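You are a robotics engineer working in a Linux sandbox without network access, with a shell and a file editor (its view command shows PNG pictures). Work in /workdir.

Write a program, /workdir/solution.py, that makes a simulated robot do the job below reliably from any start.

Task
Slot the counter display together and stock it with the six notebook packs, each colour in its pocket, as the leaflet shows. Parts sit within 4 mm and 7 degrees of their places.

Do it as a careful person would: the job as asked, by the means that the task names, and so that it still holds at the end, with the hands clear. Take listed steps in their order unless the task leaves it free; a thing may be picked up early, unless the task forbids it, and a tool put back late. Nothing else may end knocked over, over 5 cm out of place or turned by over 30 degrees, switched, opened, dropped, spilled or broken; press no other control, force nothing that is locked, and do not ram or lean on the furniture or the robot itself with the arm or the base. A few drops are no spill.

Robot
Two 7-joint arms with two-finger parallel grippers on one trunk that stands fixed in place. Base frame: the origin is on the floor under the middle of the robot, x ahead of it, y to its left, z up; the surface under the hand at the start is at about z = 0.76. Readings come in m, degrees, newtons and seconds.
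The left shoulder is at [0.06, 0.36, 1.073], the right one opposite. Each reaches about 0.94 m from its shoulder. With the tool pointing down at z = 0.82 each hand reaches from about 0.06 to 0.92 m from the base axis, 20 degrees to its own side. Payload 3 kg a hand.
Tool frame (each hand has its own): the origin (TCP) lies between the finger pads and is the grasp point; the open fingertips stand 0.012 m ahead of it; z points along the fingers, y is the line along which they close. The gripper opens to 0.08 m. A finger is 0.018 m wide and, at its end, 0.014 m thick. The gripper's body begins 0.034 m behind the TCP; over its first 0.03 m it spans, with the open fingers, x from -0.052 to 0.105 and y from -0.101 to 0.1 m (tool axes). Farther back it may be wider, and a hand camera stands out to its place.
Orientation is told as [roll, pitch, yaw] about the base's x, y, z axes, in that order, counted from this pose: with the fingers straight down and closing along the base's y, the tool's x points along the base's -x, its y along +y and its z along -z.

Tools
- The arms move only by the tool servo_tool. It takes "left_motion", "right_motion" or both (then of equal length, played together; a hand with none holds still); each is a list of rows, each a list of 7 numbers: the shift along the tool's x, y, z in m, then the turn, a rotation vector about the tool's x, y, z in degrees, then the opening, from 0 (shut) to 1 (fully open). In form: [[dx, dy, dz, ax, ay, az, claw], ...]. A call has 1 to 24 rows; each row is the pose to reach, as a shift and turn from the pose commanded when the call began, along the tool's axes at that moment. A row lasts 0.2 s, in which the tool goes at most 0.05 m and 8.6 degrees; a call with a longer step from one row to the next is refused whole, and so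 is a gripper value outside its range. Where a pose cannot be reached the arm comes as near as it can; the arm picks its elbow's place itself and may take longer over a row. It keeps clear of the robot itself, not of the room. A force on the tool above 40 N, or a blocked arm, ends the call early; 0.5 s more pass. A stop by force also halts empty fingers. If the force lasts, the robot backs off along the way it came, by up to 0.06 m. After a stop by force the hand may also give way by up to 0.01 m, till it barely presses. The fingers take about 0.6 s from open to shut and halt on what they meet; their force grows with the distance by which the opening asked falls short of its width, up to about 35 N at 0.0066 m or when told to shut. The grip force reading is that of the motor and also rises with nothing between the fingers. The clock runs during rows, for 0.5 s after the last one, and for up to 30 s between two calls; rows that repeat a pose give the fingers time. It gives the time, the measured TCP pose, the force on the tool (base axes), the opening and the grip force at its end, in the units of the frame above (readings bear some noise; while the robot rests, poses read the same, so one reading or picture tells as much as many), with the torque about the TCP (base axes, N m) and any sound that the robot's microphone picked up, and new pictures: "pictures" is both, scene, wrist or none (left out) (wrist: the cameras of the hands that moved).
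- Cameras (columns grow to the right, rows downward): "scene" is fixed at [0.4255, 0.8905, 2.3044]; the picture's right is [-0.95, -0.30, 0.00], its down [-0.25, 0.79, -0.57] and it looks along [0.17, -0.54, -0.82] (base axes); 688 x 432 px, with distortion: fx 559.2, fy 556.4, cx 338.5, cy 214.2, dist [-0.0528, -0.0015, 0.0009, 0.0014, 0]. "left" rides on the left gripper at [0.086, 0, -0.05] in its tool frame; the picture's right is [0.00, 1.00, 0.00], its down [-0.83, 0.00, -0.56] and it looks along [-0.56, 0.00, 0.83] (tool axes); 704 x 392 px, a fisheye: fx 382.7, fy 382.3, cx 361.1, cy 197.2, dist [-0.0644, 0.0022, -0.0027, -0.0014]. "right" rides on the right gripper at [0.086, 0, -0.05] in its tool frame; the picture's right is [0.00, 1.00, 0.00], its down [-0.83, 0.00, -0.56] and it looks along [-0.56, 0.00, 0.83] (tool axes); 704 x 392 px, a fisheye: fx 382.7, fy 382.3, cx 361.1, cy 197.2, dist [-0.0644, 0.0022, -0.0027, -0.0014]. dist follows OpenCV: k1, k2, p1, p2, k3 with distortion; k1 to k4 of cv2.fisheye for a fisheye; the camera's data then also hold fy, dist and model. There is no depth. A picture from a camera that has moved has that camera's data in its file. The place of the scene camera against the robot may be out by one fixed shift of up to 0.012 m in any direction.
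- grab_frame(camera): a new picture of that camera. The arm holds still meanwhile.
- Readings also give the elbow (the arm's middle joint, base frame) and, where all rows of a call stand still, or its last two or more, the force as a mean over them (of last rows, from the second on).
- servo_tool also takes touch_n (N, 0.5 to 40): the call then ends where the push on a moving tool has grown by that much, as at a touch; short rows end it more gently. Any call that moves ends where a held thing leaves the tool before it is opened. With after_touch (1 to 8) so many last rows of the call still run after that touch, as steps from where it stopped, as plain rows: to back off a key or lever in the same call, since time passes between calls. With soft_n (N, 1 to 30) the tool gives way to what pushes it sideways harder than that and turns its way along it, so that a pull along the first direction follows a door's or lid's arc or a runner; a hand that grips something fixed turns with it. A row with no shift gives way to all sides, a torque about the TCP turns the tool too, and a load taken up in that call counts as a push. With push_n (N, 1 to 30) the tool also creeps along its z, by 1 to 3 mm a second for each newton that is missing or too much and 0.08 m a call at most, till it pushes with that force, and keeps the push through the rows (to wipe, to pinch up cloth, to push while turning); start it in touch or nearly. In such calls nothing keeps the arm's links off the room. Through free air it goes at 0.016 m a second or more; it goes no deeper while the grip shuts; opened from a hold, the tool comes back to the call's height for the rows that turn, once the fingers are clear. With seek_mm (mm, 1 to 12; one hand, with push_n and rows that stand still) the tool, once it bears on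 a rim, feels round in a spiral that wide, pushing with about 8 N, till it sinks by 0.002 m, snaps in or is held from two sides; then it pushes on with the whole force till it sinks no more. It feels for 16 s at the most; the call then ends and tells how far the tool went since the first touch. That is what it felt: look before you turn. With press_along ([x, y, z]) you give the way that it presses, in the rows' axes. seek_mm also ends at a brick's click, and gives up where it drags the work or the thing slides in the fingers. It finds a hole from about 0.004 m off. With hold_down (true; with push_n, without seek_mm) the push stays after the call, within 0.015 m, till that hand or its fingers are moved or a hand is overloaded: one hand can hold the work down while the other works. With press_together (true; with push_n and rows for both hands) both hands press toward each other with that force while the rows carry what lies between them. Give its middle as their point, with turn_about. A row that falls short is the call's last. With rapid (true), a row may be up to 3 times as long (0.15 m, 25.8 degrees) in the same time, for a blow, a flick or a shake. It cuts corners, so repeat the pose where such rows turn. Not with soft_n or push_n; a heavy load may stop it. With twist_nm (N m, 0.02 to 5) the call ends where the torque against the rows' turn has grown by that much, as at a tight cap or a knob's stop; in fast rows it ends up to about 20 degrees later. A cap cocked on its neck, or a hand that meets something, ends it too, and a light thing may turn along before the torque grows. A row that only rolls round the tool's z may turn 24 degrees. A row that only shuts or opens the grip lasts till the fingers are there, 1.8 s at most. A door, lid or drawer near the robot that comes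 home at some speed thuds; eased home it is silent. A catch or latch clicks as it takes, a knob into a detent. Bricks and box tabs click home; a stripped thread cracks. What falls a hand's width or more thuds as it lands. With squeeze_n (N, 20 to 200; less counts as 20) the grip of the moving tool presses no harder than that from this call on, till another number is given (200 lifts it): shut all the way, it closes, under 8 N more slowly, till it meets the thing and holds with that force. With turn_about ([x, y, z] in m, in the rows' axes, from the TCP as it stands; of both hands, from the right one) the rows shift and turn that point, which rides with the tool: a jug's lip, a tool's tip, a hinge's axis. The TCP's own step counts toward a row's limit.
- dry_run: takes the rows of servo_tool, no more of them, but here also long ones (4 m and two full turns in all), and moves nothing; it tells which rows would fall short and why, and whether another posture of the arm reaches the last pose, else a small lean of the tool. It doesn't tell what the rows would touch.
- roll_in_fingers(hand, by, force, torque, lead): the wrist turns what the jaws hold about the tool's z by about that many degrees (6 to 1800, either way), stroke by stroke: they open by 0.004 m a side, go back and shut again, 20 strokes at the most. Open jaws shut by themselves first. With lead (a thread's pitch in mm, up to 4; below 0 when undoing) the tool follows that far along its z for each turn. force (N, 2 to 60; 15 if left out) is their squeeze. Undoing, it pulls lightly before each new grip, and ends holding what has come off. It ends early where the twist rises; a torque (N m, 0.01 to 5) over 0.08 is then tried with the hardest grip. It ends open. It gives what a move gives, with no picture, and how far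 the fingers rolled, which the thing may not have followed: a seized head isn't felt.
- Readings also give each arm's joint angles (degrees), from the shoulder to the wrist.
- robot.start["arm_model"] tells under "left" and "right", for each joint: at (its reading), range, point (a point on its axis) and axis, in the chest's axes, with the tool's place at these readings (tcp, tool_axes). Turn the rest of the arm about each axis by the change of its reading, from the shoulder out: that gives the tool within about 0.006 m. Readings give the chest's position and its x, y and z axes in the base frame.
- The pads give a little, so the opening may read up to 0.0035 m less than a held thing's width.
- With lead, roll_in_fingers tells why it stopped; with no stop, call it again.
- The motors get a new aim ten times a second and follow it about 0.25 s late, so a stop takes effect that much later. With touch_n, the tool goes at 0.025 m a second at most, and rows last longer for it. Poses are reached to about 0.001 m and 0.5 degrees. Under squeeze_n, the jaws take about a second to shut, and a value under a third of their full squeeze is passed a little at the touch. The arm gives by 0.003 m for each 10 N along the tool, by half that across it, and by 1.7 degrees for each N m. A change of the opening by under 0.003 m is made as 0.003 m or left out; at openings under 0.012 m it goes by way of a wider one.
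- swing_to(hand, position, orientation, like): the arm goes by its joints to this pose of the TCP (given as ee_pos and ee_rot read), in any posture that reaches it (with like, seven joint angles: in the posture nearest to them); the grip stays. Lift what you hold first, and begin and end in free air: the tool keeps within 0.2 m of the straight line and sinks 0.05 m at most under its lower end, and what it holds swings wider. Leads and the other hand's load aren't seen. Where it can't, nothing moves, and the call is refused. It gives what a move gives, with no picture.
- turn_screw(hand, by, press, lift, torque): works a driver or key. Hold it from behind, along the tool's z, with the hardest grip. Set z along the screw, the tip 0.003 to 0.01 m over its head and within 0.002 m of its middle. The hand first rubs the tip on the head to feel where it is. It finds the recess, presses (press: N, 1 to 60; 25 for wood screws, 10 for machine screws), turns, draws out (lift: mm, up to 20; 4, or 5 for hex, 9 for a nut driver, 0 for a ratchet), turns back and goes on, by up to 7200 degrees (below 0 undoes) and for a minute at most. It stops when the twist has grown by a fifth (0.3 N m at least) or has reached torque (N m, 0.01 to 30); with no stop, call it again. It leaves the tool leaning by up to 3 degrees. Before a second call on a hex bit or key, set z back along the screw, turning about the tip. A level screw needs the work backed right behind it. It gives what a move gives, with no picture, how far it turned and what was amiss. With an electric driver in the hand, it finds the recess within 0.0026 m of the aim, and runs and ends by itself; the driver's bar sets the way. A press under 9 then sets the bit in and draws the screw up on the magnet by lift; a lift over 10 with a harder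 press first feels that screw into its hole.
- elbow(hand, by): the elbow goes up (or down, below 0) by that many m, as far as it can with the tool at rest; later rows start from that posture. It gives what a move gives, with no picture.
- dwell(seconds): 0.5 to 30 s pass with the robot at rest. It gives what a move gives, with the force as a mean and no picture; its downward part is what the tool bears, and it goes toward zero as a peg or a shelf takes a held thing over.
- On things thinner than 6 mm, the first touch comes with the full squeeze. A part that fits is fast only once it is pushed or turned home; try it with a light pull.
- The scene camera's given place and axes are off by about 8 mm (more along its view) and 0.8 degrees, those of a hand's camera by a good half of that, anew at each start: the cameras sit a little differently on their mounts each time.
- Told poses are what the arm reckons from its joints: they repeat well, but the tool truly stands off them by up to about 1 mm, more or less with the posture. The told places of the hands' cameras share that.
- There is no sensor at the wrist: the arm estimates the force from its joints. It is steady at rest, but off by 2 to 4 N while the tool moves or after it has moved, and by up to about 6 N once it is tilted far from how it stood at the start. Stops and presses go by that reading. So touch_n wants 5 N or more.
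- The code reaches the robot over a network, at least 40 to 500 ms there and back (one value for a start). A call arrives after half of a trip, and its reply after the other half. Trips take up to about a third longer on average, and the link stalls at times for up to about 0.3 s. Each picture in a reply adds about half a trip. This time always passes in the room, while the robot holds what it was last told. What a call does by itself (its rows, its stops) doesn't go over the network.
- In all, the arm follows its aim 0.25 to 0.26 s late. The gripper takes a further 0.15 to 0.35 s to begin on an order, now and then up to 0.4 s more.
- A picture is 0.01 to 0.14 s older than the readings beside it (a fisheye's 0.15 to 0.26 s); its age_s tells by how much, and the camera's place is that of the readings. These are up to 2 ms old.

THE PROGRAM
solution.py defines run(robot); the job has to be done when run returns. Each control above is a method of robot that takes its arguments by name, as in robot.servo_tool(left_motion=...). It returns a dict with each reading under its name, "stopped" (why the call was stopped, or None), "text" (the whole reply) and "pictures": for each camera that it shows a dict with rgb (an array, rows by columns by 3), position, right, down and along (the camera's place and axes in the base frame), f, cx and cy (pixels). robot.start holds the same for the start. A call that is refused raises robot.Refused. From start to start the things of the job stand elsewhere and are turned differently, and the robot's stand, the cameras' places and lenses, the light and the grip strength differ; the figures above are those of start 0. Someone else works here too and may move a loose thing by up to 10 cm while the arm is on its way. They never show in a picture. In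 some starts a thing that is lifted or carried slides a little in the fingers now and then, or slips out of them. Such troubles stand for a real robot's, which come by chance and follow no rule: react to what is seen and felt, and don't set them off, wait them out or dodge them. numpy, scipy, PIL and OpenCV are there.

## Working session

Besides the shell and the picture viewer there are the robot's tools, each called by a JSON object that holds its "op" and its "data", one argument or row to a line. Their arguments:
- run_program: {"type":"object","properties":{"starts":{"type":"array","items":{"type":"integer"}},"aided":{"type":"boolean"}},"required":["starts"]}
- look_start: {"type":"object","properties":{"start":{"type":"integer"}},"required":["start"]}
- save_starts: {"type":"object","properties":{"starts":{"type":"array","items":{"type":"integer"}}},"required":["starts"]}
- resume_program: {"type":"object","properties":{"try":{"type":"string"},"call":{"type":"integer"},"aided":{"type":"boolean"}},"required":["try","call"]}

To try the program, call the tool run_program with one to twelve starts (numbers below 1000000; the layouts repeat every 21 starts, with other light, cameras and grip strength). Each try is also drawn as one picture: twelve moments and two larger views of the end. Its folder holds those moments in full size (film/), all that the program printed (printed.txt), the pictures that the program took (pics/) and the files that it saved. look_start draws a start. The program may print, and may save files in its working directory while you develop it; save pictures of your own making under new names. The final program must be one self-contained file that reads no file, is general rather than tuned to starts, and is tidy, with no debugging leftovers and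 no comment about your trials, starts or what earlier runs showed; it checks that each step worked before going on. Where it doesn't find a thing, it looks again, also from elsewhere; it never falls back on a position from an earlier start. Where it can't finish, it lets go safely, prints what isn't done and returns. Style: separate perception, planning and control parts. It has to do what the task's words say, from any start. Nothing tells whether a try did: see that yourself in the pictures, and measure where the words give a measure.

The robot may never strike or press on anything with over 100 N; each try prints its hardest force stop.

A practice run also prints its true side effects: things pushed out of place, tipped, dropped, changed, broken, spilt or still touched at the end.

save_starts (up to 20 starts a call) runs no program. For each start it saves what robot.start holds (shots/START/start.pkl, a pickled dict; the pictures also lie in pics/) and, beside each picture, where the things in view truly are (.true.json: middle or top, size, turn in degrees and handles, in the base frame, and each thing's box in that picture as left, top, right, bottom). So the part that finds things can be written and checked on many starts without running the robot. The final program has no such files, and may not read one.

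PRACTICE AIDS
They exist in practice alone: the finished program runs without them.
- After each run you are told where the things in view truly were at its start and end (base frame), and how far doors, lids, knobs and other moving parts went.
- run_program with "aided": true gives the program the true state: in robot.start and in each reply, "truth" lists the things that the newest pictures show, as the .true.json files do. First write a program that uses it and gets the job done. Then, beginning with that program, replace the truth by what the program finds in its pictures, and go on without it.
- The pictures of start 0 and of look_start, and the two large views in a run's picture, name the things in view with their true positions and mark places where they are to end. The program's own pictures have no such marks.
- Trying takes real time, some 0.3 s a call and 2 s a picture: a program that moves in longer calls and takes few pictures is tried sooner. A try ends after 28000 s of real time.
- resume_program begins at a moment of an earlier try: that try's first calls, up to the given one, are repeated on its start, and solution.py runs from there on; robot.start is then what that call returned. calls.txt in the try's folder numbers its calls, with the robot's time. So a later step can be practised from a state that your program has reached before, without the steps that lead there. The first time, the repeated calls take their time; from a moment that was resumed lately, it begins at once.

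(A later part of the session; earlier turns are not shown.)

```bash
cd /workdir; cat src/c_planning.py | head -370
```

```text
# ======================================================================================
# PLANNING
# ======================================================================================

DOWN = np.diag([-1.0, 1.0, -1.0, 1.0])          # the tool with its fingers straight down
SIDE = {"left": 1, "right": -1}
OTHER = {"left": "right", "right": "left"}
SHOULDER = {hand: np.array([0.06, 0.36 * SIDE[hand], 1.073]) for hand in HANDS}
UPPER_ARM, FOREARM, FOREARM_KINK, WRIST_OFFSET, WRIST_TO_TCP = 0.3266, 0.3928, 12.0, 0.088, 0.207
LONGEST_STRETCH, SHORTEST_STRETCH, FARTHEST_ACROSS = 0.711, 0.24, 0.28
TWIST_MIDDLE, TWIST_SPAN = -45.0, 157.0         # of the last joint
MOST_BEND, MOST_ROLL = 135.0, 115.0             # between forearm and tool, and about the forearm
STEEPEST = 67.0                                 # the tool's tilt near to things
STAND_OFF = 0.065                               # of a hand that looks at what it is about to grip
APPROACH = (0, 0.015, 0.03, STAND_OFF)          # where its room is checked on the way in
WAY_IN = 0.008                                  # from fingertips to a part, when they begin to feel their way
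HANDS_APART, WRISTS_APART, ARMS_APART = 0.025, 0.2, 0.05
CAMERA_IN_TOOL, CAMERA_DIP = np.array([0.086, 0, -0.05]), 56.0


def tool_pose(position, yaw=0.0, pitch=0.0):
    return pose(position, yaw, pitch) @ DOWN


def backed_off(tool, distance):
    return tool @ pose((0, 0, -distance))


def dot(first, second):
    return (first * second).sum(-1, keepdims=True)


def tilt_of(tools):
    """How far the fingers point away from straight down."""
    return np.degrees(np.arccos(np.clip(-tools[..., 2, 2], -1, 1)))


class Wrist:
    """How an arm with its elbow up holds the tool, or each of several tools."""

    def __init__(self, hand, tools):
        axis = tools[..., :3, 2]
        forearm = flange = tools[..., :3, 3] - WRIST_TO_TCP * axis - SHOULDER[hand]
        for _ in range(2):
            out = unit(forearm - dot(forearm, axis) * axis)
            centre = flange - WRIST_OFFSET * out
            length = np.sqrt(dot(centre, centre))
            cosine = (length ** 2 + FOREARM ** 2 - UPPER_ARM ** 2) / (2 * length * FOREARM)
            droop = np.arccos(np.clip(cosine, -1, 1)) + np.radians(FOREARM_KINK)
            under = unit(centre * centre[..., 2:] / length ** 2 - EZ)
            forearm = centre / length * np.cos(droop) + under * np.sin(droop)
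        twist = np.degrees(np.arctan2(-dot(out, tools[..., :3, 1]), -dot(out, tools[..., :3, 0])))[..., 0]
        self.stretch, self.twist = length[..., 0], wrap(SIDE[hand] * twist - TWIST_MIDDLE)
        self.bend = np.degrees(np.arccos(np.clip(dot(forearm, axis)[..., 0], -1, 1)))
        self.roll = np.degrees(np.arccos(np.clip(dot(unit(np.cross(forearm, axis)), unit(np.cross(EZ, centre)))[..., 0], -1, 1)))
        self.forearm, inward = np.zeros(tools.shape), SIDE[hand] * np.cross(axis, out)
        self.forearm[..., :3, :] = np.stack([np.cross(inward, forearm), inward, forearm, centre + SHOULDER[hand]], -1)
        self.forearm[..., 3, 3] = 1


def reaches(hand, tools):
    wrist = Wrist(hand, tools)
    easy = (tilt_of(tools) < 25) | (wrist.roll <= np.minimum(4 * wrist.bend - 20, MOST_ROLL)) & (wrist.bend <= MOST_BEND)
    return (easy & (SHORTEST_STRETCH <= wrist.stretch) & (wrist.stretch <= LONGEST_STRETCH)
            & (np.abs(wrist.twist) <= TWIST_SPAN) & (-SIDE[hand] * tools[..., 1, 3] <= FARTHEST_ACROSS))


def within_reach(hand, tool):
    """The pose, drawn toward the shoulder as far as the arm's length demands."""
    for _ in range(6):
        excess = Wrist(hand, tool).stretch - LONGEST_STRETCH
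        if excess <= 0:
            break
        tool = pose(unit((SHOULDER[hand] - tool[:3, 3]) * (1, 1, 0)) * (excess + 0.0003)) @ tool
    return tool


def leg(hand, start, end, step=0.04, turn=7.5):
    """Poses along a straight line, with the tool turning the way round that the wrist can go."""
    def coordinates(tool):
        tilt = unit(np.cross(-EZ, tool[:3, 2])) * tilt_of(tool)
        out = tool[:3, 3] - SHOULDER[hand]
        middle = np.degrees(np.arctan2(out[1], out[0])) + TWIST_MIDDLE * SIDE[hand]
        yaw = yaw_of(step_pose([0, 0, 0, *-tilt]) @ tool @ DOWN)
        return np.r_[tool[:3, 3], tilt[:2], middle + wrap(yaw - middle)]

    first, change = coordinates(start), coordinates(end) - coordinates(start)
    if gap_between(start, end)[1] < 10:
        change[5] = wrap(change[5])
    count = int(max(np.linalg.norm(change[:3]) / step, np.linalg.norm(change[3:]) / turn)) + 1
    return [step_pose([*values[:5], 0]) @ pose(yaw=values[5]) @ DOWN
            for values in (first + change * (i + 1) / count for i in range(count))]


def box_gaps(first, second, poses):
    """For each pose of the first boxes in the frame of the second, a lower bound of their
    distance, from the axes that may separate them. Boxes come as (lows, highs)."""
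    turns = poses[:, :3, :3]
    own, eye = turns.transpose(0, 2, 1), np.broadcast_to(np.eye(3), turns.shape)
    mixed = np.cross(eye[:, :, None], own[:, None] + (1e-7, 2e-7, 3e-7)).reshape(-1, 9, 3)
    axes = np.concatenate([eye, own, unit(mixed)], axis=1)
    middles = (first[0] + first[1]) / 2 @ own + poses[:, None, :3, 3]
    at_first = axes @ middles.transpose(0, 2, 1)
    half_first = np.abs(axes @ turns) @ (first[1] - first[0]).T / 2
    at_second, half_second = axes @ (second[0] + second[1]).T / 2, np.abs(axes) @ (second[1] - second[0]).T / 2
    gaps = np.abs(at_first[..., None] - at_second[:, :, None]) - half_first[..., None] - half_second[:, :, None]
    return gaps.max(1).min((1, 2))


def clearance(movers, poses, scene, most=0.06):
    """For each pose, the room between the scene and the bodies that ride in that pose's frame."""
    poses = np.reshape(poses, (-1, 4, 4))
    room = np.full(len(poses), most)
    for mover, body in itertools.product(movers, scene):
        relative = inverse(body.pose) @ poses @ mover.pose
        middles = relative[:, :3, :3] @ mover.shape.middle + relative[:, :3, 3]
        outside = np.maximum(np.abs(middles - body.shape.middle) - body.shape.size / 2, 0)
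        near = np.linalg.norm(outside, axis=1) - np.linalg.norm(mover.shape.size) / 2 < room
        if near.any():
            gaps = box_gaps((mover.shape.lows, mover.shape.highs), (body.shape.lows, body.shape.highs),
                            relative[near])
            room[near] = np.minimum(room[near], gaps)
    return room


def arm_room(hand, tools, scene):
    """The room that the forearm has, with the tool in each of these poses."""
    return clearance([Body("forearm", np.eye(4), LOWER_ARM)], Wrist(hand, np.array(tools)).forearm, scene, 0.02)


def arms_apart(*tools):
    """The room between the two arms, for each pair of poses of the left tool and the right one."""
    links = [((Body("forearm", np.eye(4), LOWER_ARM), Wrist(hand, poses).forearm), (Body("palm", np.eye(4), PALM), poses))
             for hand, poses in zip(HANDS, tools)]
    return np.min([clearance([left], np.linalg.inv(at_right) @ at_left, [right], 0.1)
                   for (left, at_left), (right, at_right) in itertools.product(*links)], axis=0)


def room_for(body, places, scene, most=0.06):
    """The room that a body would have in each of these places."""
    return clearance([Body(body.kind, np.eye(4), body.shape)], places, scene, most)


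def hand_movers(opening, hold=None):
    """The bodies that ride with a tool: the hand, and what it holds."""
    movers = hand_bodies(np.eye(4), opening)
    return movers + [Body(hold.part.kind, inverse(hold.grip))] if hold else movers


def route(hand, start, goal, movers, scene):
    """Up, across and down, at the lowest height that leaves enough room. Returns the poses and that room."""
    floor, scene = max(start[2, 3], goal[2, 3]), [*scene, TABLE]
    at_start, at_goal = clearance(movers, [start, goal], scene)
    wanted, best = min(0.04, 0.9 * at_goal), None
    for height in np.arange(floor, max(1.33, floor + 0.01), 0.02):
        corners = [start, *(within_reach(hand, raised(end, height - end[2, 3])) for end in (start, goal)), goal]
        pairs = list(zip(corners, corners[1:]))
        up, across, down = (clearance(movers, leg(hand, *pair, 0.012, 4), scene).min() for pair in pairs)
        up -= min(at_start, 0)
        room = min(across, wanted) + 3 * min(up, down, 0)
        if best is None or room > best[0] + 0.002:
            best = room, min(across, up, down), pairs
        if room >= wanted or across >= wanted and up < 0:
            break
    _, room, pairs = best
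    path = [tool for pair in pairs if max(gap_between(*pair)) > 1e-4 for tool in leg(hand, *pair)]
    return [within_reach(hand, tool) for tool in path[:-1]] + [goal], room


def way_out(part, tool, movers, scene):
    """The shift that lifts a gripped part from among the things round it."""
    axes = [axis * np.sign(axis[2]) for axis in part.pose[:3, :3].T]
    ways = [way for way in (*axes, EZ, -tool[:3, 2]) if way[2] > 0.5]

    def room_along(start, way):
        path = [pose(way * lift) @ start for lift in np.arange(0.006, 0.12, 0.008)]
        return np.minimum(clearance(movers, path, scene), 0.001).mean()

    way = max(ways, key=lambda way: room_along(tool, way) + 0.0005 * way[2])
    lifts = np.arange(0.035, 0.13, 0.015)
    return way * next((lift for lift in lifts if room_along(pose(way * lift) @ tool, EZ) > 0), lifts[-1])


def lift_for(movers, tool, scene, room):
    """How far the tool has to be raised till its bodies have that much room."""
    lifts = np.arange(0, 0.3, 0.001)
    enough = clearance(movers, [raised(tool, lift) for lift in lifts], scene, room + 0.001) >= room
    return lifts[np.argmax(enough)]


class Grasp:
    """A way to take a part: the hand, the tool's pose in the part's frame, the width between
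    the fingers and how far they reach down the part's sides; once it is chosen, also the part."""

    def __init__(self, hand, grip, width, depth, cost):
        self.hand, self.grip, self.width, self.depth, self.cost = hand, grip, width, depth, cost
        self.part, self.first_grip = None, grip

    @property
    def gape(self):
        """How far the fingers open round the part."""
        return min(FULL_OPENING, self.width + (0.006 if self.width == PACK_THICKNESS else 0.011))

    @property
    def flat_grip(self):
        """The grip as the pads allow it: the part lies flat between them, and can only slide and turn there."""
        return self.first_grip @ step_pose(pose_step(inverse(self.first_grip) @ self.grip) * (1, 0, 1, 0, 1, 0))

    def changed(self, **values):
        grasp = copy.copy(self)
        vars(grasp).update(values)
        return grasp


def both_ways(*values):
    return sorted({sign * value for value in values for sign in (-1, 1)})


# The plain grips on an upright part: places along its top edge, depths of the fingertips under
# that edge, and turns of the tool about its closing line. Deep grips bear a part that slides a little.
PLAIN_GRIPS = {
    "panel": ((NOTCH_AT[-1],), (0.04, 0.032, 0.024), (0,)),
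    **dict.fromkeys([*BOARD_HEIGHT, "header"],
                    (both_ways(0, 0.035, 0.05, 0.058, 0.068), (0.04, 0.032, 0.024, 0.018, 0.013), (0,))),
    "low riser": (both_ways(0, 0.015, 0.03), (0.024, 0.013), both_ways(0, 20)),
    "tall riser": (both_ways(0, 0.015, 0.03), (0.04, 0.026, 0.013), both_ways(0, 20)),
    "pack": (both_ways(0, 0.012, 0.024, 0.034), (0.036, 0.027, 0.0175), both_ways(0, 15, 30)),
    "post": (both_ways(0, 0.007), (0.04, 0.024), both_ways(*range(0, 70, 6))),
}


def grasps_along(shape, frame, width, alongs, depths, pitches):
    """The grasps over one side of a part. The frame's z points out of that side, its y is the closing line."""
    found = []
    for along, depth, pitch, yaw in itertools.product(alongs, depths, pitches, (0, 180)):
        grip = frame @ tool_pose((along, 0, FINGER_TIP - depth)) @ pose(pitch=pitch, yaw=yaw)
        sight = inverse(grip) @ pose(shape.middle)
        poor_view = sight[0, 3] > 0.002
        lever = np.linalg.norm(np.cross(grip[:3, 3] - shape.middle, frame[:3, 2]))
        found.append(Grasp(None, grip, width, depth, 20 * lever - 100 * depth + abs(pitch) / 20 + 2 * poor_view))
    rooms = clearance(hand_movers(found[0].gape), [grasp.grip for grasp in found], [Body("part", np.eye(4), shape)])
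    return [grasp.changed(hand=hand) for grasp, room in zip(found, rooms) if room > 0.0003 for hand in HANDS]


@functools.cache
def plain_grasps(kind):
    shape = SHAPES[kind]
    return grasps_along(shape, pose(shape.size * EZ), PACK_THICKNESS if kind == "pack" else shape.size[1], *PLAIN_GRIPS[kind])


def pinches(kind):
    """The blocks of a part that fit between the fingers, each with the axis along which they close."""
    shape = SHAPES[kind]
    low, high = shape.lows.min(0), shape.highs.max(0)
    if kind == "pack":
        return [(shape.lows[1] * (1, 1, 0), shape.highs[1], 1)]
    found = [(low, high, axis) for axis in range(3) if shape.size[axis] < FULL_OPENING - 0.004]
    if kind == "panel":
        found.append((low, np.array([2 * NOTCH_AT[0] - low[0], high[1], BOARD_HEIGHT["price board"] + SLOT_DEPTH]), 2))
    return found


def side_frames(low, high, closing):
    """The four sides of a block round its closing line: each one's frame, its length, and the depth under it."""
    size, axes = high - low, np.eye(3)
    for out in (sign * axes[axis] for axis in range(3) if axis != closing for sign in (1, -1)):
        frame = pose((low + high + out * size) / 2)
        frame[:3, :3] = np.transpose([np.cross(axes[closing], out), axes[closing], out])
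        yield frame, np.abs(frame[:3, 0]) @ size, np.abs(out) @ size


@functools.cache
def all_grasps(kind):
    """The grasps for a part that lies in any pose."""
    shape, found = SHAPES[kind], []
    for low, high, closing in pinches(kind):
        for frame, length, room in side_frames(low, high, closing):
            span = max(0.0, length / 2 - 0.012)
            alongs = np.linspace(-span, span, 1 + 2 * round(span / 0.024))
            depths = (0.002, 0.008) if room <= PLATE else [d for d in (0.012, 0.024, 0.038) if d < room + 0.011]
            pitches = both_ways(0, 15, 30) if room <= PLATE else both_ways(0, 20, 40, 60)
            found += grasps_along(shape, frame, round((high - low)[closing], 4), alongs, depths, pitches)
    on_part = [np.any(np.all((shape.lows - 0.003 < point) & (point < shape.highs + 0.003), axis=1))
               for point in (apply(grasp.grip, (0, 0, FINGER_TIP - min(grasp.depth / 2, 0.009))) for grasp in found)]
    found = list(itertools.compress(found, on_part))
    return plain_grasps(kind) + [grasp.changed(cost=grasp.cost + 1.5 + 3 * (abs(grasp.grip[2, 1]) > 0.5)) for grasp in found]


def hold_for(part, grasp):
    """The opening to ask for and the hardest squeeze: the risers are light cartons."""
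    if "riser" in part.kind:
        return grasp.width - 0.004, 20
    return 0.0, 24 if grasp.width == PACK_THICKNESS else 200


def in_reach(options, place):
    """The grasps with which their hands can come to the part there, hold it and lift it a little."""
    found = []
    for hand in HANDS:
        own = [grasp for grasp in options if grasp.hand == hand]
        tools = place @ np.reshape([grasp.grip for grasp in own], (-1, 4, 4))
        outside = tools @ step_pose(np.outer([-grasp.depth - WAY_IN for grasp in own], np.eye(6)[2]))
        able = (reaches(hand, tools) & reaches(hand, raised(tools, 0.035)) & reaches(hand, outside)
                & (tilt_of(tools) <= STEEPEST))
        strain = 3 * np.maximum(Wrist(hand, tools).stretch - 0.5, 0) + np.maximum(tilt_of(tools) - 30, 0) / 15
        found += [own[i].changed(cost=own[i].cost + strain[i]) for i in np.flatnonzero(able)]
    return found


def with_room(options, place, scene, backs=(0,), least=0.0015, ample=0.0075):
    """The grasps whose hands have room there, and on the last stretch of their way in; the best first."""
    for back in backs:
        found = []
        for gape in {grasp.gape for grasp in options}:
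            own = [grasp for grasp in options if grasp.gape == gape]
            tools = backed_off(place @ np.array([grasp.grip for grasp in own]), back)
            rooms = clearance(hand_movers(gape if back < STAND_OFF else FULL_OPENING), tools, scene, ample)
            found += [grasp.changed(cost=grasp.cost + (back == 0) * 200 * (ample - room))
                      for grasp, room in zip(own, rooms) if room >= least]
        options = found
    return sorted(options, key=lambda grasp: grasp.cost)


def usable(options, place, scene, backs=(0,), least=0.0015):
    """The grasps for which hand and forearm have reach and room with the part at that place."""
    found = []
    options = with_room(in_reach(options, place), place, [*scene, TABLE], backs, least, least + 0.006)
    for hand in HANDS:
        own = [grasp for grasp in options if grasp.hand == hand]
        if own:
            tools = place @ np.array([grasp.grip for grasp in own])
            rooms = [arm_room(hand, backed_off(tools, back), [*scene, TABLE]) for back in {0, max(backs)}]
            found += itertools.compress(own, np.min(rooms, axis=0) >= 0.005)
    return sorted(found, key=lambda grasp: grasp.cost)


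def ways_to_take(part, options, scene, least=0.0015):
    """The grasps with which the part can be taken where it is; those that have snagged come last.
    A board that leans toward the part gives way to the fingers."""
    def snags(grasp):
        return sum(np.abs(grasp.grip - grip).max() < 0.4 and gap_between(grasp.grip, grip)[0] < 0.02 for grip in part.snags)

    leaning = [body for body in scene if body is not part and body.shape.size[1] == PLATE and leans(body)]
    firm = [body for body in scene if body is not part and body not in leaning]
    firm += [Body(body.kind, stood_up(body.pose)) for body in leaning]
    options = usable(options, as_gripped(part), firm, APPROACH, least)
    options = with_room(options, as_gripped(part), leaning, least=-0.006, ample=least)
    return sorted((grasp.changed(part=part, cost=grasp.cost + 2.5 * snags(grasp)) for grasp in options), key=cost_of)


class Goal:
    """Where a part is to go: its poses there, the things round it, and from how high it may be let go."""

    def __init__(self, part, place, scene, drop=0.0):
        self.places, self.drop = [place @ turn for turn in turns_of(part)], drop
        self.scene = [body for body in scene if body is not part]

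    def ways(self, options, least=0.0015, backs=(0,)):
        """The grasps that suit the goal, each with the pose that it gives the part; the best first."""
        found = [(grasp, place) for place in self.places
                 for grasp in usable(options, raised(place, self.drop), self.scene, backs, least)]
        return sorted(found, key=lambda way: way[0].cost)


def plan_grasp(part, scene, goal=None, least=0.0015):
    """The best plain grasp that has reach and room both where the part is and at its goal."""
    options = ways_to_take(part, plain_grasps(part.kind), scene, least)
    if goal is not None:
```

```bash
cd /workdir; cat src/c_planning.py | tail -n +371; cat src/bc_table.py
```

```text
        options = [grasp for grasp, _ in goal.ways(options)]
    return options[0] if options else None


def cost_of(grasp):
    return np.inf if grasp is None else grasp.cost


def plan_pick(part, scene, goal):
    """A grasp for a part in any pose: one that suits the goal, or else one that leads to such a grasp
    by way of the table or of the other hand."""
    grasp = plan_grasp(part, scene, goal)
    if grasp is not None and not part.snags:
        return grasp
    options, others = ways_to_take(part, all_grasps(part.kind), scene), [body for body in scene if body is not part]
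    direct = next((grasp for grasp, _ in goal.ways(options)), None)
    options = [grasp for grasp in options if grasp.cost + 6 < cost_of(direct)]
    if not options:
        return direct
    takers = [grasp for grasp, _ in goal.ways(all_grasps(part.kind))]
    givers = options[:6] + options[6::1 + len(options) // 30]
    stops = [] if direct else plan_stops(part, goal, others)
    ways = itertools.chain((grasp for stop in stops for grasp, _ in stop.ways(options)),
                           (giver for giver in givers if any(meetings(giver, takers, others))),
                           (giver for giver in givers[:12] if any(relays(giver, takers, others))))
    return next(ways, direct)


def plan_stops(part, goal, scene):
    """The ways to stand a riser or a pack on the table for a new grip: first those from which it can
    go to the goal, then those from which it can go to one of these."""
    turns = {"pack": [pose()], "low riser": [pose(), pose(pitch=90)],
             "tall riser": [pose(), pose(pitch=90), pose(roll=90)]}.get(part.kind, [])
    spots = [spot for spot in table_spots(np.array([0.5, 0, TABLE_Z]), (-0.45, 0.45)) if not yaw_of(spot)]
    rooms = clearance([Body("spot", np.eye(4), Shape().block(0.1, 0.1, 0.15))], spots, scene, 0.1)
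    sides = np.array([spot[1, 3] for spot in spots])
    spots = [spots[np.argmax(np.where(side * sides > 0.1, rooms, -1) - 0.01 * np.abs(sides))] for side in SIDE.values()]
    places = [come_to_rest(part.shape, spot @ pose(yaw=yaw) @ turn @ pose(-part.shape.middle))
              for spot in spots for turn in turns for yaw in range(0, 180 if part.reversible else 360, 45)]
    stops = [Goal(part, place, scene) for place in places if room_for(part, place, scene)[0] >= 0.015]

    def grips(ways):
        return {(grasp.hand, grasp.grip.tobytes()): grasp.cost for grasp, _ in ways[::-1]}

    offers, found = {stop: grips(stop.ways(all_grasps(part.kind), 0.003, APPROACH)) for stop in stops}, []
    wanted = grips(goal.ways(all_grasps(part.kind))) if stops else {}
    for _ in range(2):
        costs = {stop: min((cost + wanted[key] for key, cost in offer.items() if key in wanted), default=np.inf)
                 for stop, offer in offers.items() if stop not in found}
        level = sorted((stop for stop in costs if costs[stop] < np.inf), key=costs.get)
        wanted = {key: cost + costs[stop] for stop in level[::-1] for key, cost in offers[stop].items()}
        found += level
    return found


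MEETINGS = np.array([pose((x, y, z), yaw, pitch, roll) for x in (0.45, 0.55, 0.68) for y in (0, 0.13, -0.13)
                     for z in (0.93, 1.02, 1.12) for yaw in both_ways(0, 30) for pitch in both_ways(0, 25)
                     for roll in both_ways(0, 20)])


def meetings(giver, takers, scene):
    """The ways in which one hand can offer its part so that the other gets one of the takers' grasps:
    each as that grasp and the part's pose."""
    part = giver.part
    giving = [body for back in (0, 0.04) for body in hand_bodies(backed_off(giver.grip, back), giver.gape)]
    wrist = apply(giver.grip, (0, 0, -WRIST_TO_TCP))
    takers = [grasp for grasp in takers if grasp.hand != giver.hand
              and np.linalg.norm(apply(grasp.grip, (0, 0, -WRIST_TO_TCP)) - wrist) > WRISTS_APART]
    takers = with_room(takers, np.eye(4), giving, (0, 0.035, STAND_OFF), HANDS_APART, HANDS_APART + 0.006)
    for taker in takers[:6] + takers[6::1 + len(takers) // 14]:
        grips = {grasp.hand: grasp.grip for grasp in (giver, taker)}
        across = unit(apply(grips["left"], (0, 0, -WRIST_TO_TCP)) - apply(grips["right"], (0, 0, -WRIST_TO_TCP)))
        up = -grips["left"][:3, 2] - grips["right"][:3, 2] + 0.05 * (grips["left"][:3, 0] + grips["right"][:3, 0])
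        up = unit(up - (up @ across) * across)
        frame = pose((giver.grip + taker.grip)[:3, 3] / 2)
        frame[:3, :3] = np.transpose([np.cross(across, up), across, up])
        places = MEETINGS @ inverse(frame)
        able, strain = np.ones(len(places), bool), 3 * places[:, 2, 3] + 2 * np.abs(places[:, 1, 3])
        for hand, back in itertools.product(HANDS, (0, STAND_OFF)):
            tools = backed_off(places @ grips[hand], back)
            arm = Wrist(hand, tools)
            able &= reaches(hand, tools) & (tilt_of(tools) < 100)
            strain += (tilt_of(tools) / 70) ** 2 + ((arm.bend - 70) / 70) ** 2 + (arm.twist / TWIST_SPAN) ** 4
        movers = [Body(part.kind, np.eye(4)), *giving, *hand_bodies(backed_off(taker.grip, 0.03), FULL_OPENING)]
        places = places[able][np.argsort(strain[able])[:60]]
        places = places[clearance(movers, places, [*scene, TABLE]) >= 0.05]
        if len(places):
            yield taker.changed(part=part), places[0]


def relays(giver, takers, scene):
    """The meetings after which the first hand can take the part back with one of the takers' grasps."""
    firm = [grasp for grasp in all_grasps(giver.part.kind) if grasp.depth > 0.02]
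    return (meeting for meeting in meetings(giver, firm, scene) if any(meetings(meeting[0], takers, scene)))


def cautious_steps(distance, narrows):
    """Steps along a way; they are shortest round the depths at which something may be met."""
    depths = np.linspace(0, distance, int(np.ceil(max(distance, 0) / 0.0011)) + 1)[1:]
    near = np.abs(depths[:, None] - narrows).min(1) < 0.0045
    return depths[near | (np.arange(len(depths))[::-1] % 3 == 0)]


POST_LEAN, POST_INSET = 8.0, 0.003


def post_corner(hand):
    """Toward which corner of its hole a post is led: the back one on the hand's own side."""
    return np.array([-SIDE[hand], 1.0, 0])


def entering_pose(kind, place, hand):
    """How a part goes down toward its place: a panel with its back corner first, a post leaning
    with one corner well inside the hole, and a part for a pocket a little off the back wall."""
    if kind == "panel":
        corner = pose((0.07, 0, 0))
        return place @ corner @ pose(pitch=2.5) @ inverse(corner)
    if kind == "post":
        way = post_corner(hand)
        corner = pose(place[:3, 3] + way * POST_SIDE / 2)
        return corner @ step_pose([*-way * POST_INSET, *np.cross(EZ, way) * POST_LEAN]) @ inverse(corner) @ place
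    return pose((0, -0.0015 * (kind in POCKETED), 0)) @ place


def plan_true_up(post, place, scene, hands):
    """A wide grasp round the top of a leaning post, were it upright, that closes along its lean."""
    closing = np.argmax(np.abs((inverse(place) @ post.pose)[:2, 2]))
    options = [grasp.changed(width=0.032) for grasp in all_grasps("post")
               if grasp.hand in hands and abs(grasp.grip[closing, 1]) > 0.9 and grasp.grip[2, 3] > POST_LENGTH - 0.02]
    return next(iter(usable(options, place, scene, (0, STAND_OFF))), None)


def looking_pose(target, bearing, distance, dip=CAMERA_DIP, tilt=0.0):
    """The tool's pose whose camera sees the target from that far, along that bearing and dip."""
    tool = tool_pose((0, 0, 0), bearing, -tilt)
    ray = pose(yaw=bearing, pitch=dip)[:3, 0]
    return pose(target - distance * ray - apply(tool, CAMERA_IN_TOOL)) @ tool


def plan_lookout(hand, target, bearings, scene, keep_off=(), distances=(0.24, 0.28, 0.32, 0.36, 0.4, 0.45),
                 slants=((45, 0), (35, 12), (60, 0))):
    """Where an empty hand can stand to see the target: near to it, and along a liked bearing."""
    options = itertools.product(enumerate(bearings), enumerate(distances), enumerate(slants))
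    movers = hand_movers(FULL_OPENING)
    for (_, bearing), (_, distance), (_, slant) in sorted(options, key=lambda o: sum(rank for rank, _ in o)):
        tool = looking_pose(target, bearing, distance, *slant)
        if (reaches(hand, tool) and tool[2, 3] > TABLE_Z + 0.06 and clearance(movers, tool, scene)[0] >= 0.03
                and clearance(movers, tool, keep_off, 0.08)[0] >= 0.07):
            return tool
    return None


TABLE_FRONT = 0.39                              # no thing is set down nearer than this
SITE_X, SITE_YAW = 0.53, -90.0
SITE_SHIFT, SITE_TURN = 0.018, 6.0              # how near to the site is near enough
TURNING_ROOM = 0.055                            # the plinth is turned this much nearer, away from the racks


def plan_site(plinth, scene):
    """Where the display is to be built: facing the robot, in reach of both hands, clear of the racks."""
    sites = [pose((SITE_X, y, TABLE_Z), SITE_YAW) for y in np.arange(-0.12, 0.121, 0.01)]
    deep = Body("plinth", pose((0, 0.05, 0)), Shape().block(*plinth.shape.size[:2] + (0, 0.1), PLINTH_TOP))
    room = clearance([deep], sites, scene, 0.06)
    return sites[int(np.argmax(room - 0.2 * np.abs([site[1, 3] for site in sites])))]


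def turn_to(place, goal):
    return wrap(yaw_of(goal) - yaw_of(place))


def swept_by(plinth, site):
    """The room that the plinth takes on its way to the site, and with the fingertips that turn it there."""
    shift, turn = site[:3, 3] - plinth.pose[:3, 3], turn_to(plinth.pose, site)
    wide = Shape().block(*plinth.shape.size[:2] + 0.04 * (abs(turn) > SITE_TURN), PLINTH_TOP)
    return ([Body("plinth", pose(shift * share) @ plinth.pose) for share in np.linspace(0, 1, 6)]
            + [Body("plinth", site @ pose(yaw=-turn * share), wide) for share in np.linspace(0, 1, 2 + int(abs(turn) / 12))])


def leading(flags):
    """How many of the flags are set, from the first one on."""
    return int(np.argmin(np.r_[flags, False]))


def free_run(hand, tools, scene):
    """The first of these poses, as far as the shut hand and its arm have reach and room."""
    tools = np.array(tools)
    free = (clearance(hand_movers(0.0), tools, scene, 0.01) >= 0.008) & (arm_room(hand, tools, scene) >= 0.01)
    return tools[:leading(reaches(hand, tools) & free)]


def plan_drag(plinth, site, scene):
    """Fingertips on the plinth's leading rim draw it toward the site; it lags a little behind them.
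    Returns the hand and its poses."""
    shift = 1.06 * (site[:3, 3] - plinth.pose[:3, 3])
    heading, rim = unit(shift @ plinth.pose[:3, :3]), plinth.shape.size[:2] / 2 - 0.017
    point = apply(plinth.pose, heading / np.max(np.abs(heading[:2]) / rim) + (PLINTH_TOP + FINGER_TIP) * EZ)
    runs = [(hand, free_run(hand, [tool_pose(point + shift * share, yaw * SIDE[hand])
                                   for share in np.linspace(0, 1, 20)], scene))
            for hand, yaw in itertools.product(HANDS, (-90, -45, -135, 0))]
    return max(((hand, run) for hand, run in runs if len(run) > 3), default=None,
               key=lambda option: len(option[1]) - Wrist(option[0], option[1][0]).stretch)


def plan_carry(plinth, site, scene):
    """Both hands take the plinth between their shut fingertips, and turn and slide it toward the site as far as they
    can. At its long sides they keep apart by pushing near opposite corners, which serves only to turn it.
    Returns each hand's poses, which begin and end clear of the plinth, and its last pose."""
    turn, half, shift = turn_to(plinth.pose, site), plinth.shape.size / 2, site[:3, 3] - plinth.pose[:3, 3]
    places = np.array([pose(shift * min(1, share * max(1, abs(turn) / 30))) @ plinth.pose @ pose(yaw=turn * share)
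                       for share in np.linspace(0, 1, 3 + int(abs(turn) / 3 + np.linalg.norm(shift) / 0.01))])

    def hold(hand, out, lever):
        point, options = out * half + np.sign(turn) * lever * np.cross(EZ, out) + (0.014 + FINGER_TIP) * EZ, []
        for yaw in range(0, 360, 30):
            finger = np.abs(out @ pose(yaw=yaw)[:3, :3]) @ (0.009, 0.016, 0)
            pressing, clear = (places @ tool_pose(point + out * (finger + gap), yaw) for gap in (-0.005, 0.011))
            options.append((min(len(free_run(hand, tools, scene)) for tools in (pressing, clear)), pressing, clear))
        return max(options, key=lambda option: option[0] + SIDE[hand] * option[1][option[0] // 2, 1, 0])

    plans, holds = [], [(EX, 0), (EX, 0.04), (EX, 0.07)] + [(EY, 0.085), (EY, 0.11)] * bool(abs(turn) >= SITE_TURN)
    for (out, lever), sign in itertools.product(holds, (1, -1)):
        counts, pressing, clear = zip(*(hold(hand, sign * SIDE[hand] * out, lever) for hand in HANDS))
        count = min(*counts, leading(arms_apart(*pressing) >= ARMS_APART))
        if count >= 3 and pressing[0][0, 1, 3] > pressing[1][0, 1, 3]:
            paths = [[off[0], on[0], *on[:count], on[count - 1], off[count - 1]] for on, off in zip(pressing, clear)]
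            plans.append((dict(zip(HANDS, paths)), places[count - 1]))
    return max(plans, key=lambda plan: len(plan[0]["left"]), default=None)


def plan_touch(part, shifts, scene):
    """A hand and its poses, to draw the part through these shifts with a fingertip on its leading half."""
    for lead in (0.02, 0.035, 0):
        over = part.middle + lead * unit(shifts[-1, :3, 3]) + 0.3 * EZ
        shares = [free_share(point, (point - 0.6 * EZ)[None], part, 0.003)[0]
                  for point in over + 0.007 * np.array([EX, EY, -EX, -EY])]
        if max(shares) == 1:
            continue
        top = over + (FINGER_TIP - 0.6 * min(shares) - 0.003) * EZ
        for hand, tilt, yaw in itertools.product(sorted(HANDS, key=lambda hand: -SIDE[hand] * top[1]),
                                                 (0, 15, 30), range(0, 360, 30)):
            path = shifts @ tool_pose(top, yaw, -tilt)
            if len(free_run(hand, path, scene)) == len(path):
                return hand, path
    return None


def plan_nudge(part, scene, handy):
    """A part that cannot be gripped where it lies is drawn to a place where it is handy, along a way
    on which it does not tip over. Returns the hand and its poses."""
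    others, flat = [body for body in scene if body is not part], come_to_rest(part.shape, part.pose)
    size, least = part.shape.size, min(0.008, room_for(part, part.pose, others)[0] - 0.001)
    ways = [pose(yaw=yaw)[:3, :3] @ flat[:3, np.argmin(np.abs(flat[2, :3]) - size)] for yaw in range(0, 360, 30)]
    ways = [way for way in ways if np.max(np.abs(way @ flat[:3, :3]) / size) * (np.abs(flat[2, :3]) @ size) < 0.62]
    for distance, way in itertools.product((0.02, 0.04, 0.06, 0.08, 0.11, 0.14, 0.18, 0.23), ways):
        shifts, moved = np.array([pose(way * distance * share) for share in np.linspace(0, 1, 11)]), copy.copy(part)
        moved.pose = shifts[-1] @ flat
        if (moved.middle[0] >= TABLE_FRONT and room_for(part, shifts @ part.pose, others).min() >= least
                and room_for(part, moved.pose, others)[0] >= 0.008):
            plan = plan_touch(part, shifts, others)
            if plan and handy(moved, others):
                return plan
    return None


def table_spots(near, span):
    """Places on the strip of table in front of the racks, the nearest first."""
    spots = [pose((x, y, TABLE_Z), yaw) for x in np.arange(TABLE_FRONT, 0.6, 0.025) for y in np.arange(*span, 0.025)
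             for yaw in (0, 90) if (y > span[0] + 0.04 if yaw else x > TABLE_FRONT + 0.02)]
    return sorted(spots, key=lambda spot: np.linalg.norm(spot[:3, 3] - near))


def plan_aside(hold, held, scene):
    """A free spot for a part that is held in that pose, with its lowest face on the table."""
    level = come_to_rest(hold.part.shape, held)
    middle = apply(level, hold.part.shape.middle)
    places = np.array(table_spots(middle, (-0.6, 0.6))) @ pose((-middle[0], -middle[1], -TABLE_Z)) @ level
    rooms = room_for(hold.part, places, scene)
    return next((place for margin in (0.055, 0.02) for place in places[rooms >= margin]
                 if usable([hold], place, scene)), None)


SMALL_PULL, SMALL_TURN = 0.04, 20.0             # well short of putting a rack out of place


def plan_pull(rack, home, scene):
    """Where a rack is to be drawn so that its parts can be taken. The board rack goes back to its
    home later; the others stay, and are drawn only a little."""
    base, origin, yaw = rack[0], home[:3, 3], yaw_of(home)
    if base.kind == "post stand":
        way = unit((SHOULDER["left" if origin[1] > 0 else "right"] - origin) * (1, 1, 0))
        turn = np.clip(wrap(np.degrees(np.arctan2(way[1], way[0])) + 90 - yaw, 180), -SMALL_TURN, SMALL_TURN)
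        places = (pose(origin + way * SMALL_PULL * shift, yaw + turn * share)
                  for shift in (1, 0.75, 0.5) for share in (1, 0.5, 0))
    else:
        pulls = np.arange(0.025, 0.24, 0.01) if base.kind == "board rack" else (0.03, SMALL_PULL)
        places = (home @ pose((0, -pull, 0)) for spare in (0.03, 0.012, 0.002) for pull in pulls
                  if all_handy(rack, home @ pose((0, spare - pull, 0)), scene))
    place = next((place for place in places if room_for(base, place, scene)[0] >= 0.008
                  and plan_handle(rack, place, scene)), base.pose)
    distance, angle = gap_between(base.pose, place)
    return place if distance > 0.005 or angle > 4 else None


def all_handy(rack, place, scene):
    """Whether the rack's parts could be taken from straight above, were it at that place."""
    motion = place @ inverse(rack[0].pose)
    return all(usable([grasp for grasp in plain_grasps(part.kind) if tilt_of(grasp.grip) < 1], motion @ as_gripped(part), scene)
               for part in rack[1:])


def plan_handle(rack, place, scene):
    """The foremost part by which the rack can be slid to that place, and the grasp for it."""
    for part in sorted(rack[1:], key=lambda part: part.middle[0]):
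        options = ways_to_take(part, plain_grasps(part.kind), [*scene, *rack])
        for grasp in usable(options, place @ inverse(rack[0].pose) @ as_gripped(part), scene):
            return grasp.changed(part=part)
    return None


# ---- What the pictures have shown so far

GOOD_FIT = 0.5


def laid_flat(body, others):
    """The body's pose with a face flat on the table, if it is close to that or has nothing to lean on."""
    place, middle = come_to_rest(body.shape, body.pose), pose(body.shape.middle)
    distance, angle = gap_between(place @ middle, body.pose @ middle)
    return place if distance < 0.003 and angle < 4 or room_for(body, body.pose, others)[0] > 0.006 else None


def fit_leaning(views, rack, scene):
    """Fits a rack by its own edges, and then how each of its parts leans in it."""
    base, found = rack[0], rack[0].pose
    search(views, [base], scene, pose(base.middle), [0.006, 0.006, 0, 0, 0, 1], budget=1000)
    refine(views, [base], scene, [on_table([base])], (2.5, 2))
    move_bodies(rack[1:], base.pose @ inverse(found))
    for part in rack[1:]:
        fits = []
        leaning = [stood_up(part.pose) @ pose(roll=share * MOST_LEAN[base.kind]) for share in (0, -0.5, 0.5, -1, 1)]
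        for part.pose in (part.pose, *leaning):
            refine(views, [part], scene, [Freedom([part], [0.0005, 0.0002, 0, 0.5, 0, 0.2], part.pose)], (4, 2))
            fits.append((support(views, [part], scene) + 0.04 * (not fits), part.pose))
        part.pose = max(fits, key=lambda fit: fit[0])[1]


def fit_shifted(views, body, others):
    """A plain block that was moved along its edges still fits by halves where it was."""
    before, fit = body.pose, support(views, [body], others)
    if fit < 0.75:
        shifts = itertools.product((-0.06, 0, 0.06), repeat=2)
        hunt(views, [body], others, [pose((x, y, 0)) @ before for x, y in shifts], 0.03, 12)
        if support(views, [body], others) < max(fit + 0.12, 0.65) or room_for(body, body.pose, others)[0] < -0.003:
            body.pose = before


class Table:
    """What stands where. A group is a thing on the table, followed by the parts that it holds."""

    def __init__(self):
        self.mounts = {hand: np.eye(4) for hand in HANDS}
        self.slack = 0.002              # how far off the cameras' places may be, even with the mounts
        self.display = loaded("plinth")
        self.racks = [loaded("board rack", BOARD_RACK), loaded("pack rack", PACK_RACK),
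                      loaded("post stand", POST_STAND)]
        self.loose, self.lost = [], []

    @property
    def groups(self):
        return [self.display, *self.racks, *self.loose]

    @property
    def racked(self):
        return [body for rack in self.racks for body in rack]

    def scene(self, without=()):
        return [body for group in self.groups for body in group if body not in without]

    def group_of(self, body):
        return next(group for group in self.groups if body in group)

    def remove(self, body):
        self.group_of(body).remove(body)
        self.loose = [group for group in self.loose if group]

    def lose(self, part):
        if part in self.scene():
            self.remove(part)
        if part not in self.lost:
            self.lost.append(part)

    def read(self, views):
        """Finds the whole kit. Returns the name of something that it could not find, if any."""
        scene = []
        for group in [self.display, *self.racks]:
            find(views, group, scene)
            scene += group
            if support(views, group, scene) < 0.7 * GOOD_FIT:
                return group[0].kind
        self.loose = []
        self.calibrate(views, self.groups)
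        wanted = ["low riser", "tall riser"] * 2
        while wanted:
            riser = find_loose(views, set(wanted), self.scene())
            if riser is None:
                return wanted[0]
            wanted.remove(riser.kind)
            self.loose.append([riser])
        self.calibrate(views, self.groups)
        packs = self.racks[1][1:]
        for pack, colour in zip(packs, pack_colours(views, packs, self.scene())):
            pack.name = f"{colour} pack"
        return None

    def calibrate(self, views, groups):
        """Finds how each camera truly sits on its hand, from its views of things of known shape.
        Tells how well they fit."""
        bodies, mounts = [body for group in groups for body in group], {}
        for hand in HANDS:
            mounts[hand] = Freedom([view for view in views if view.hand == hand], [0.003, 0.003, 0.008] + [0.4] * 3)
            mounts[hand].moved = pose_step(self.mounts[hand])
        for view in views:
            view.pose = view.told @ self.mounts[view.hand]
        refine(views, bodies, self.scene(), [*mounts.values(), *map(on_table, groups), *unsteady(views)],
               (18, 13, 9, 6, 4, 2.5, 2))
        self.mounts = {hand: step_pose(freedom.moved) for hand, freedom in mounts.items()}
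        return support(views, bodies, self.scene())

    def confirm(self, views, group, span=0.012, held=()):
        """Looks for a group near where it was. Tells whether it is there."""
        flat = laid_flat(group[0], self.scene(without=group))
        scene, before = [*self.scene(), *held], [body.pose for body in group]
        if flat is not None:
            place_bodies(group, flat)
        search(views, group, scene, pose(group[0].middle), [span, span, 0, 0, 0, 300 * span], budget=1500)
        freedom = on_table(group) if flat is not None else Freedom(group, [0.003, 0.003, 0.001, 1, 1, 3], pose(group[0].middle))
        refine(views, group, scene, [freedom, *unsteady(views, self.slack, 200 * self.slack)])
        if group[0].kind in MOST_LEAN:
            fit_leaning(views, group, scene)
        if len(group) == 1 and flat is not None:
            fit_shifted(views, group[0], [body for body in scene if body is not group[0]])
        if support(views, group, scene) >= GOOD_FIT:
            return True
        for body, place in zip(group, before):
            body.pose = place
        return False

    def track(self, views, group, start):
        """Looks for a group that was slid, all along its way from the start to where it should be."""
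        end = group[0].pose
        distance, angle = gap_between(start, end)
        shares = np.linspace(0, 1, 2 + int(max(distance / 0.035, angle / 14)))
        hunt(views, group, self.scene(without=group), [blend(start, end, share) for share in shares], 0.025, 8)

    def find_again(self, views, group):
        """Looks far and wide for a rack or the display, when it is no longer where it was."""
        before, others = group[0].pose, self.scene(without=group)
        starts = [before @ pose((x, y, 0), yaw) for x, y, yaw in
                  itertools.product((-0.08, 0, 0.08), (-0.08, 0, 0.08), (-30, 0, 30))]
        for look in (lambda: hunt(views, group, others, starts, 0.04, 15), lambda: find(views, group, others)):
            look()
            if support(views, group, self.scene()) >= GOOD_FIT:
                return True
            place_bodies(group, before)
        return False

    def find_lost(self, views, part, near):
        """Looks for a lost part in any pose, once the things round it are made sure of."""
        for group in self.groups:
            if np.linalg.norm((group[0].middle - near)[:2]) < 0.3:
                self.confirm(views, group, 0.006)
        if not find_fallen(views, part, self.scene(), near):
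            return False
        part.snags = []
        part.reversible |= part.kind in BOARD_HEIGHT and part.kind not in PRINTED
        self.lost.remove(part)
        self.loose.append([part])
        self.confirm(views, [part], 0.004)
        return True

    def measure_part(self, views, part, spread, spans):
        """Fits one part on its own, beside the group that it stands in."""
        before = part.pose
        fit = fit_near(views, part, [], self.scene(), before, spans, lambda: [Freedom([part], spread, part.pose)])
        if fit < 0.8 * GOOD_FIT:
            part.pose = before
        return part.pose is not before

    def measure_racked(self, views, part):
        return self.measure_part(views, part, [0.001, 0.0007, 0, 0.5, 0, 0.5], (0.004, 0, 0, 0, 0, 0))

    def measure_fitted(self, views, part):
        """A post has hardly any play in its hole, but enough to lean."""
        if part.kind == "post":
            return self.measure_part(views, part, [0.0003, 0.0003, 0.0003, 1, 1, 0.5], (0, 0, 0, 3, 3, 0))
        return self.measure_part(views, part, [0.002, 0.001, 0.0005, 1, 0.5, 0.5], (0.003, 0.002, 0, 0, 0, 0))

    def measure_held(self, views, part, tool):
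        """Fits a held part and the display at once; the first view is that of the holding hand.
        A post shows too little of its ends to tell how high it is held."""
        frame, ends = pose(tool[:3, 3]), part.kind != "post"
        frame[:3, :3] = Rotation.align_vectors([tool[:3, 1], EZ], [EY, EZ], [100, 1])[0].as_matrix()

        def freedoms():
            return [Freedom([part], [0.001 + 0.002 * ends, 0.0004, 0.003 * ends, 0.1, 3, 0.1], frame),
                    Freedom(self.display, [0.002, 0.002, 0.001, 0.15, 0.15, 0.5], self.display[0].pose),
                    *unsteady(views[1:], 0.001, 0.3)]

        return any(fit_near(views, part, self.display, [*self.scene(), part], frame,
                            scale * np.array([0.02 * ends, 0, 0.028 * ends, 0, 12, 0]), freedoms) >= 0.8 * GOOD_FIT
                   for scale in (1, 2.5))

    def measure_offered(self, views, part, tool):
        """Fits a part that one hand offers to the other; it may have slid between the pads."""
        return any(fit_near(views, part, [], [*self.scene(), part], tool, scale * np.array([0.015, 0, 0.02, 0, 12, 0]),
                            lambda: [Freedom([part], [0.003, 0.001, 0.003, 1, 3, 1], tool), *unsteady(views[1:], 0.001, 0.3)])
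                   >= 0.8 * GOOD_FIT for scale in (1, 2.5))

    def sits(self, part, place):
        """Whether the part is in that place on the plinth."""
        middle = pose(part.shape.middle)
        distance, angle = gap_between(turned_like(part, self.display[0].pose @ place) @ middle, part.pose @ middle)
        return distance < (0.008 if part.kind == "post" else 0.0045) and angle < 6
```

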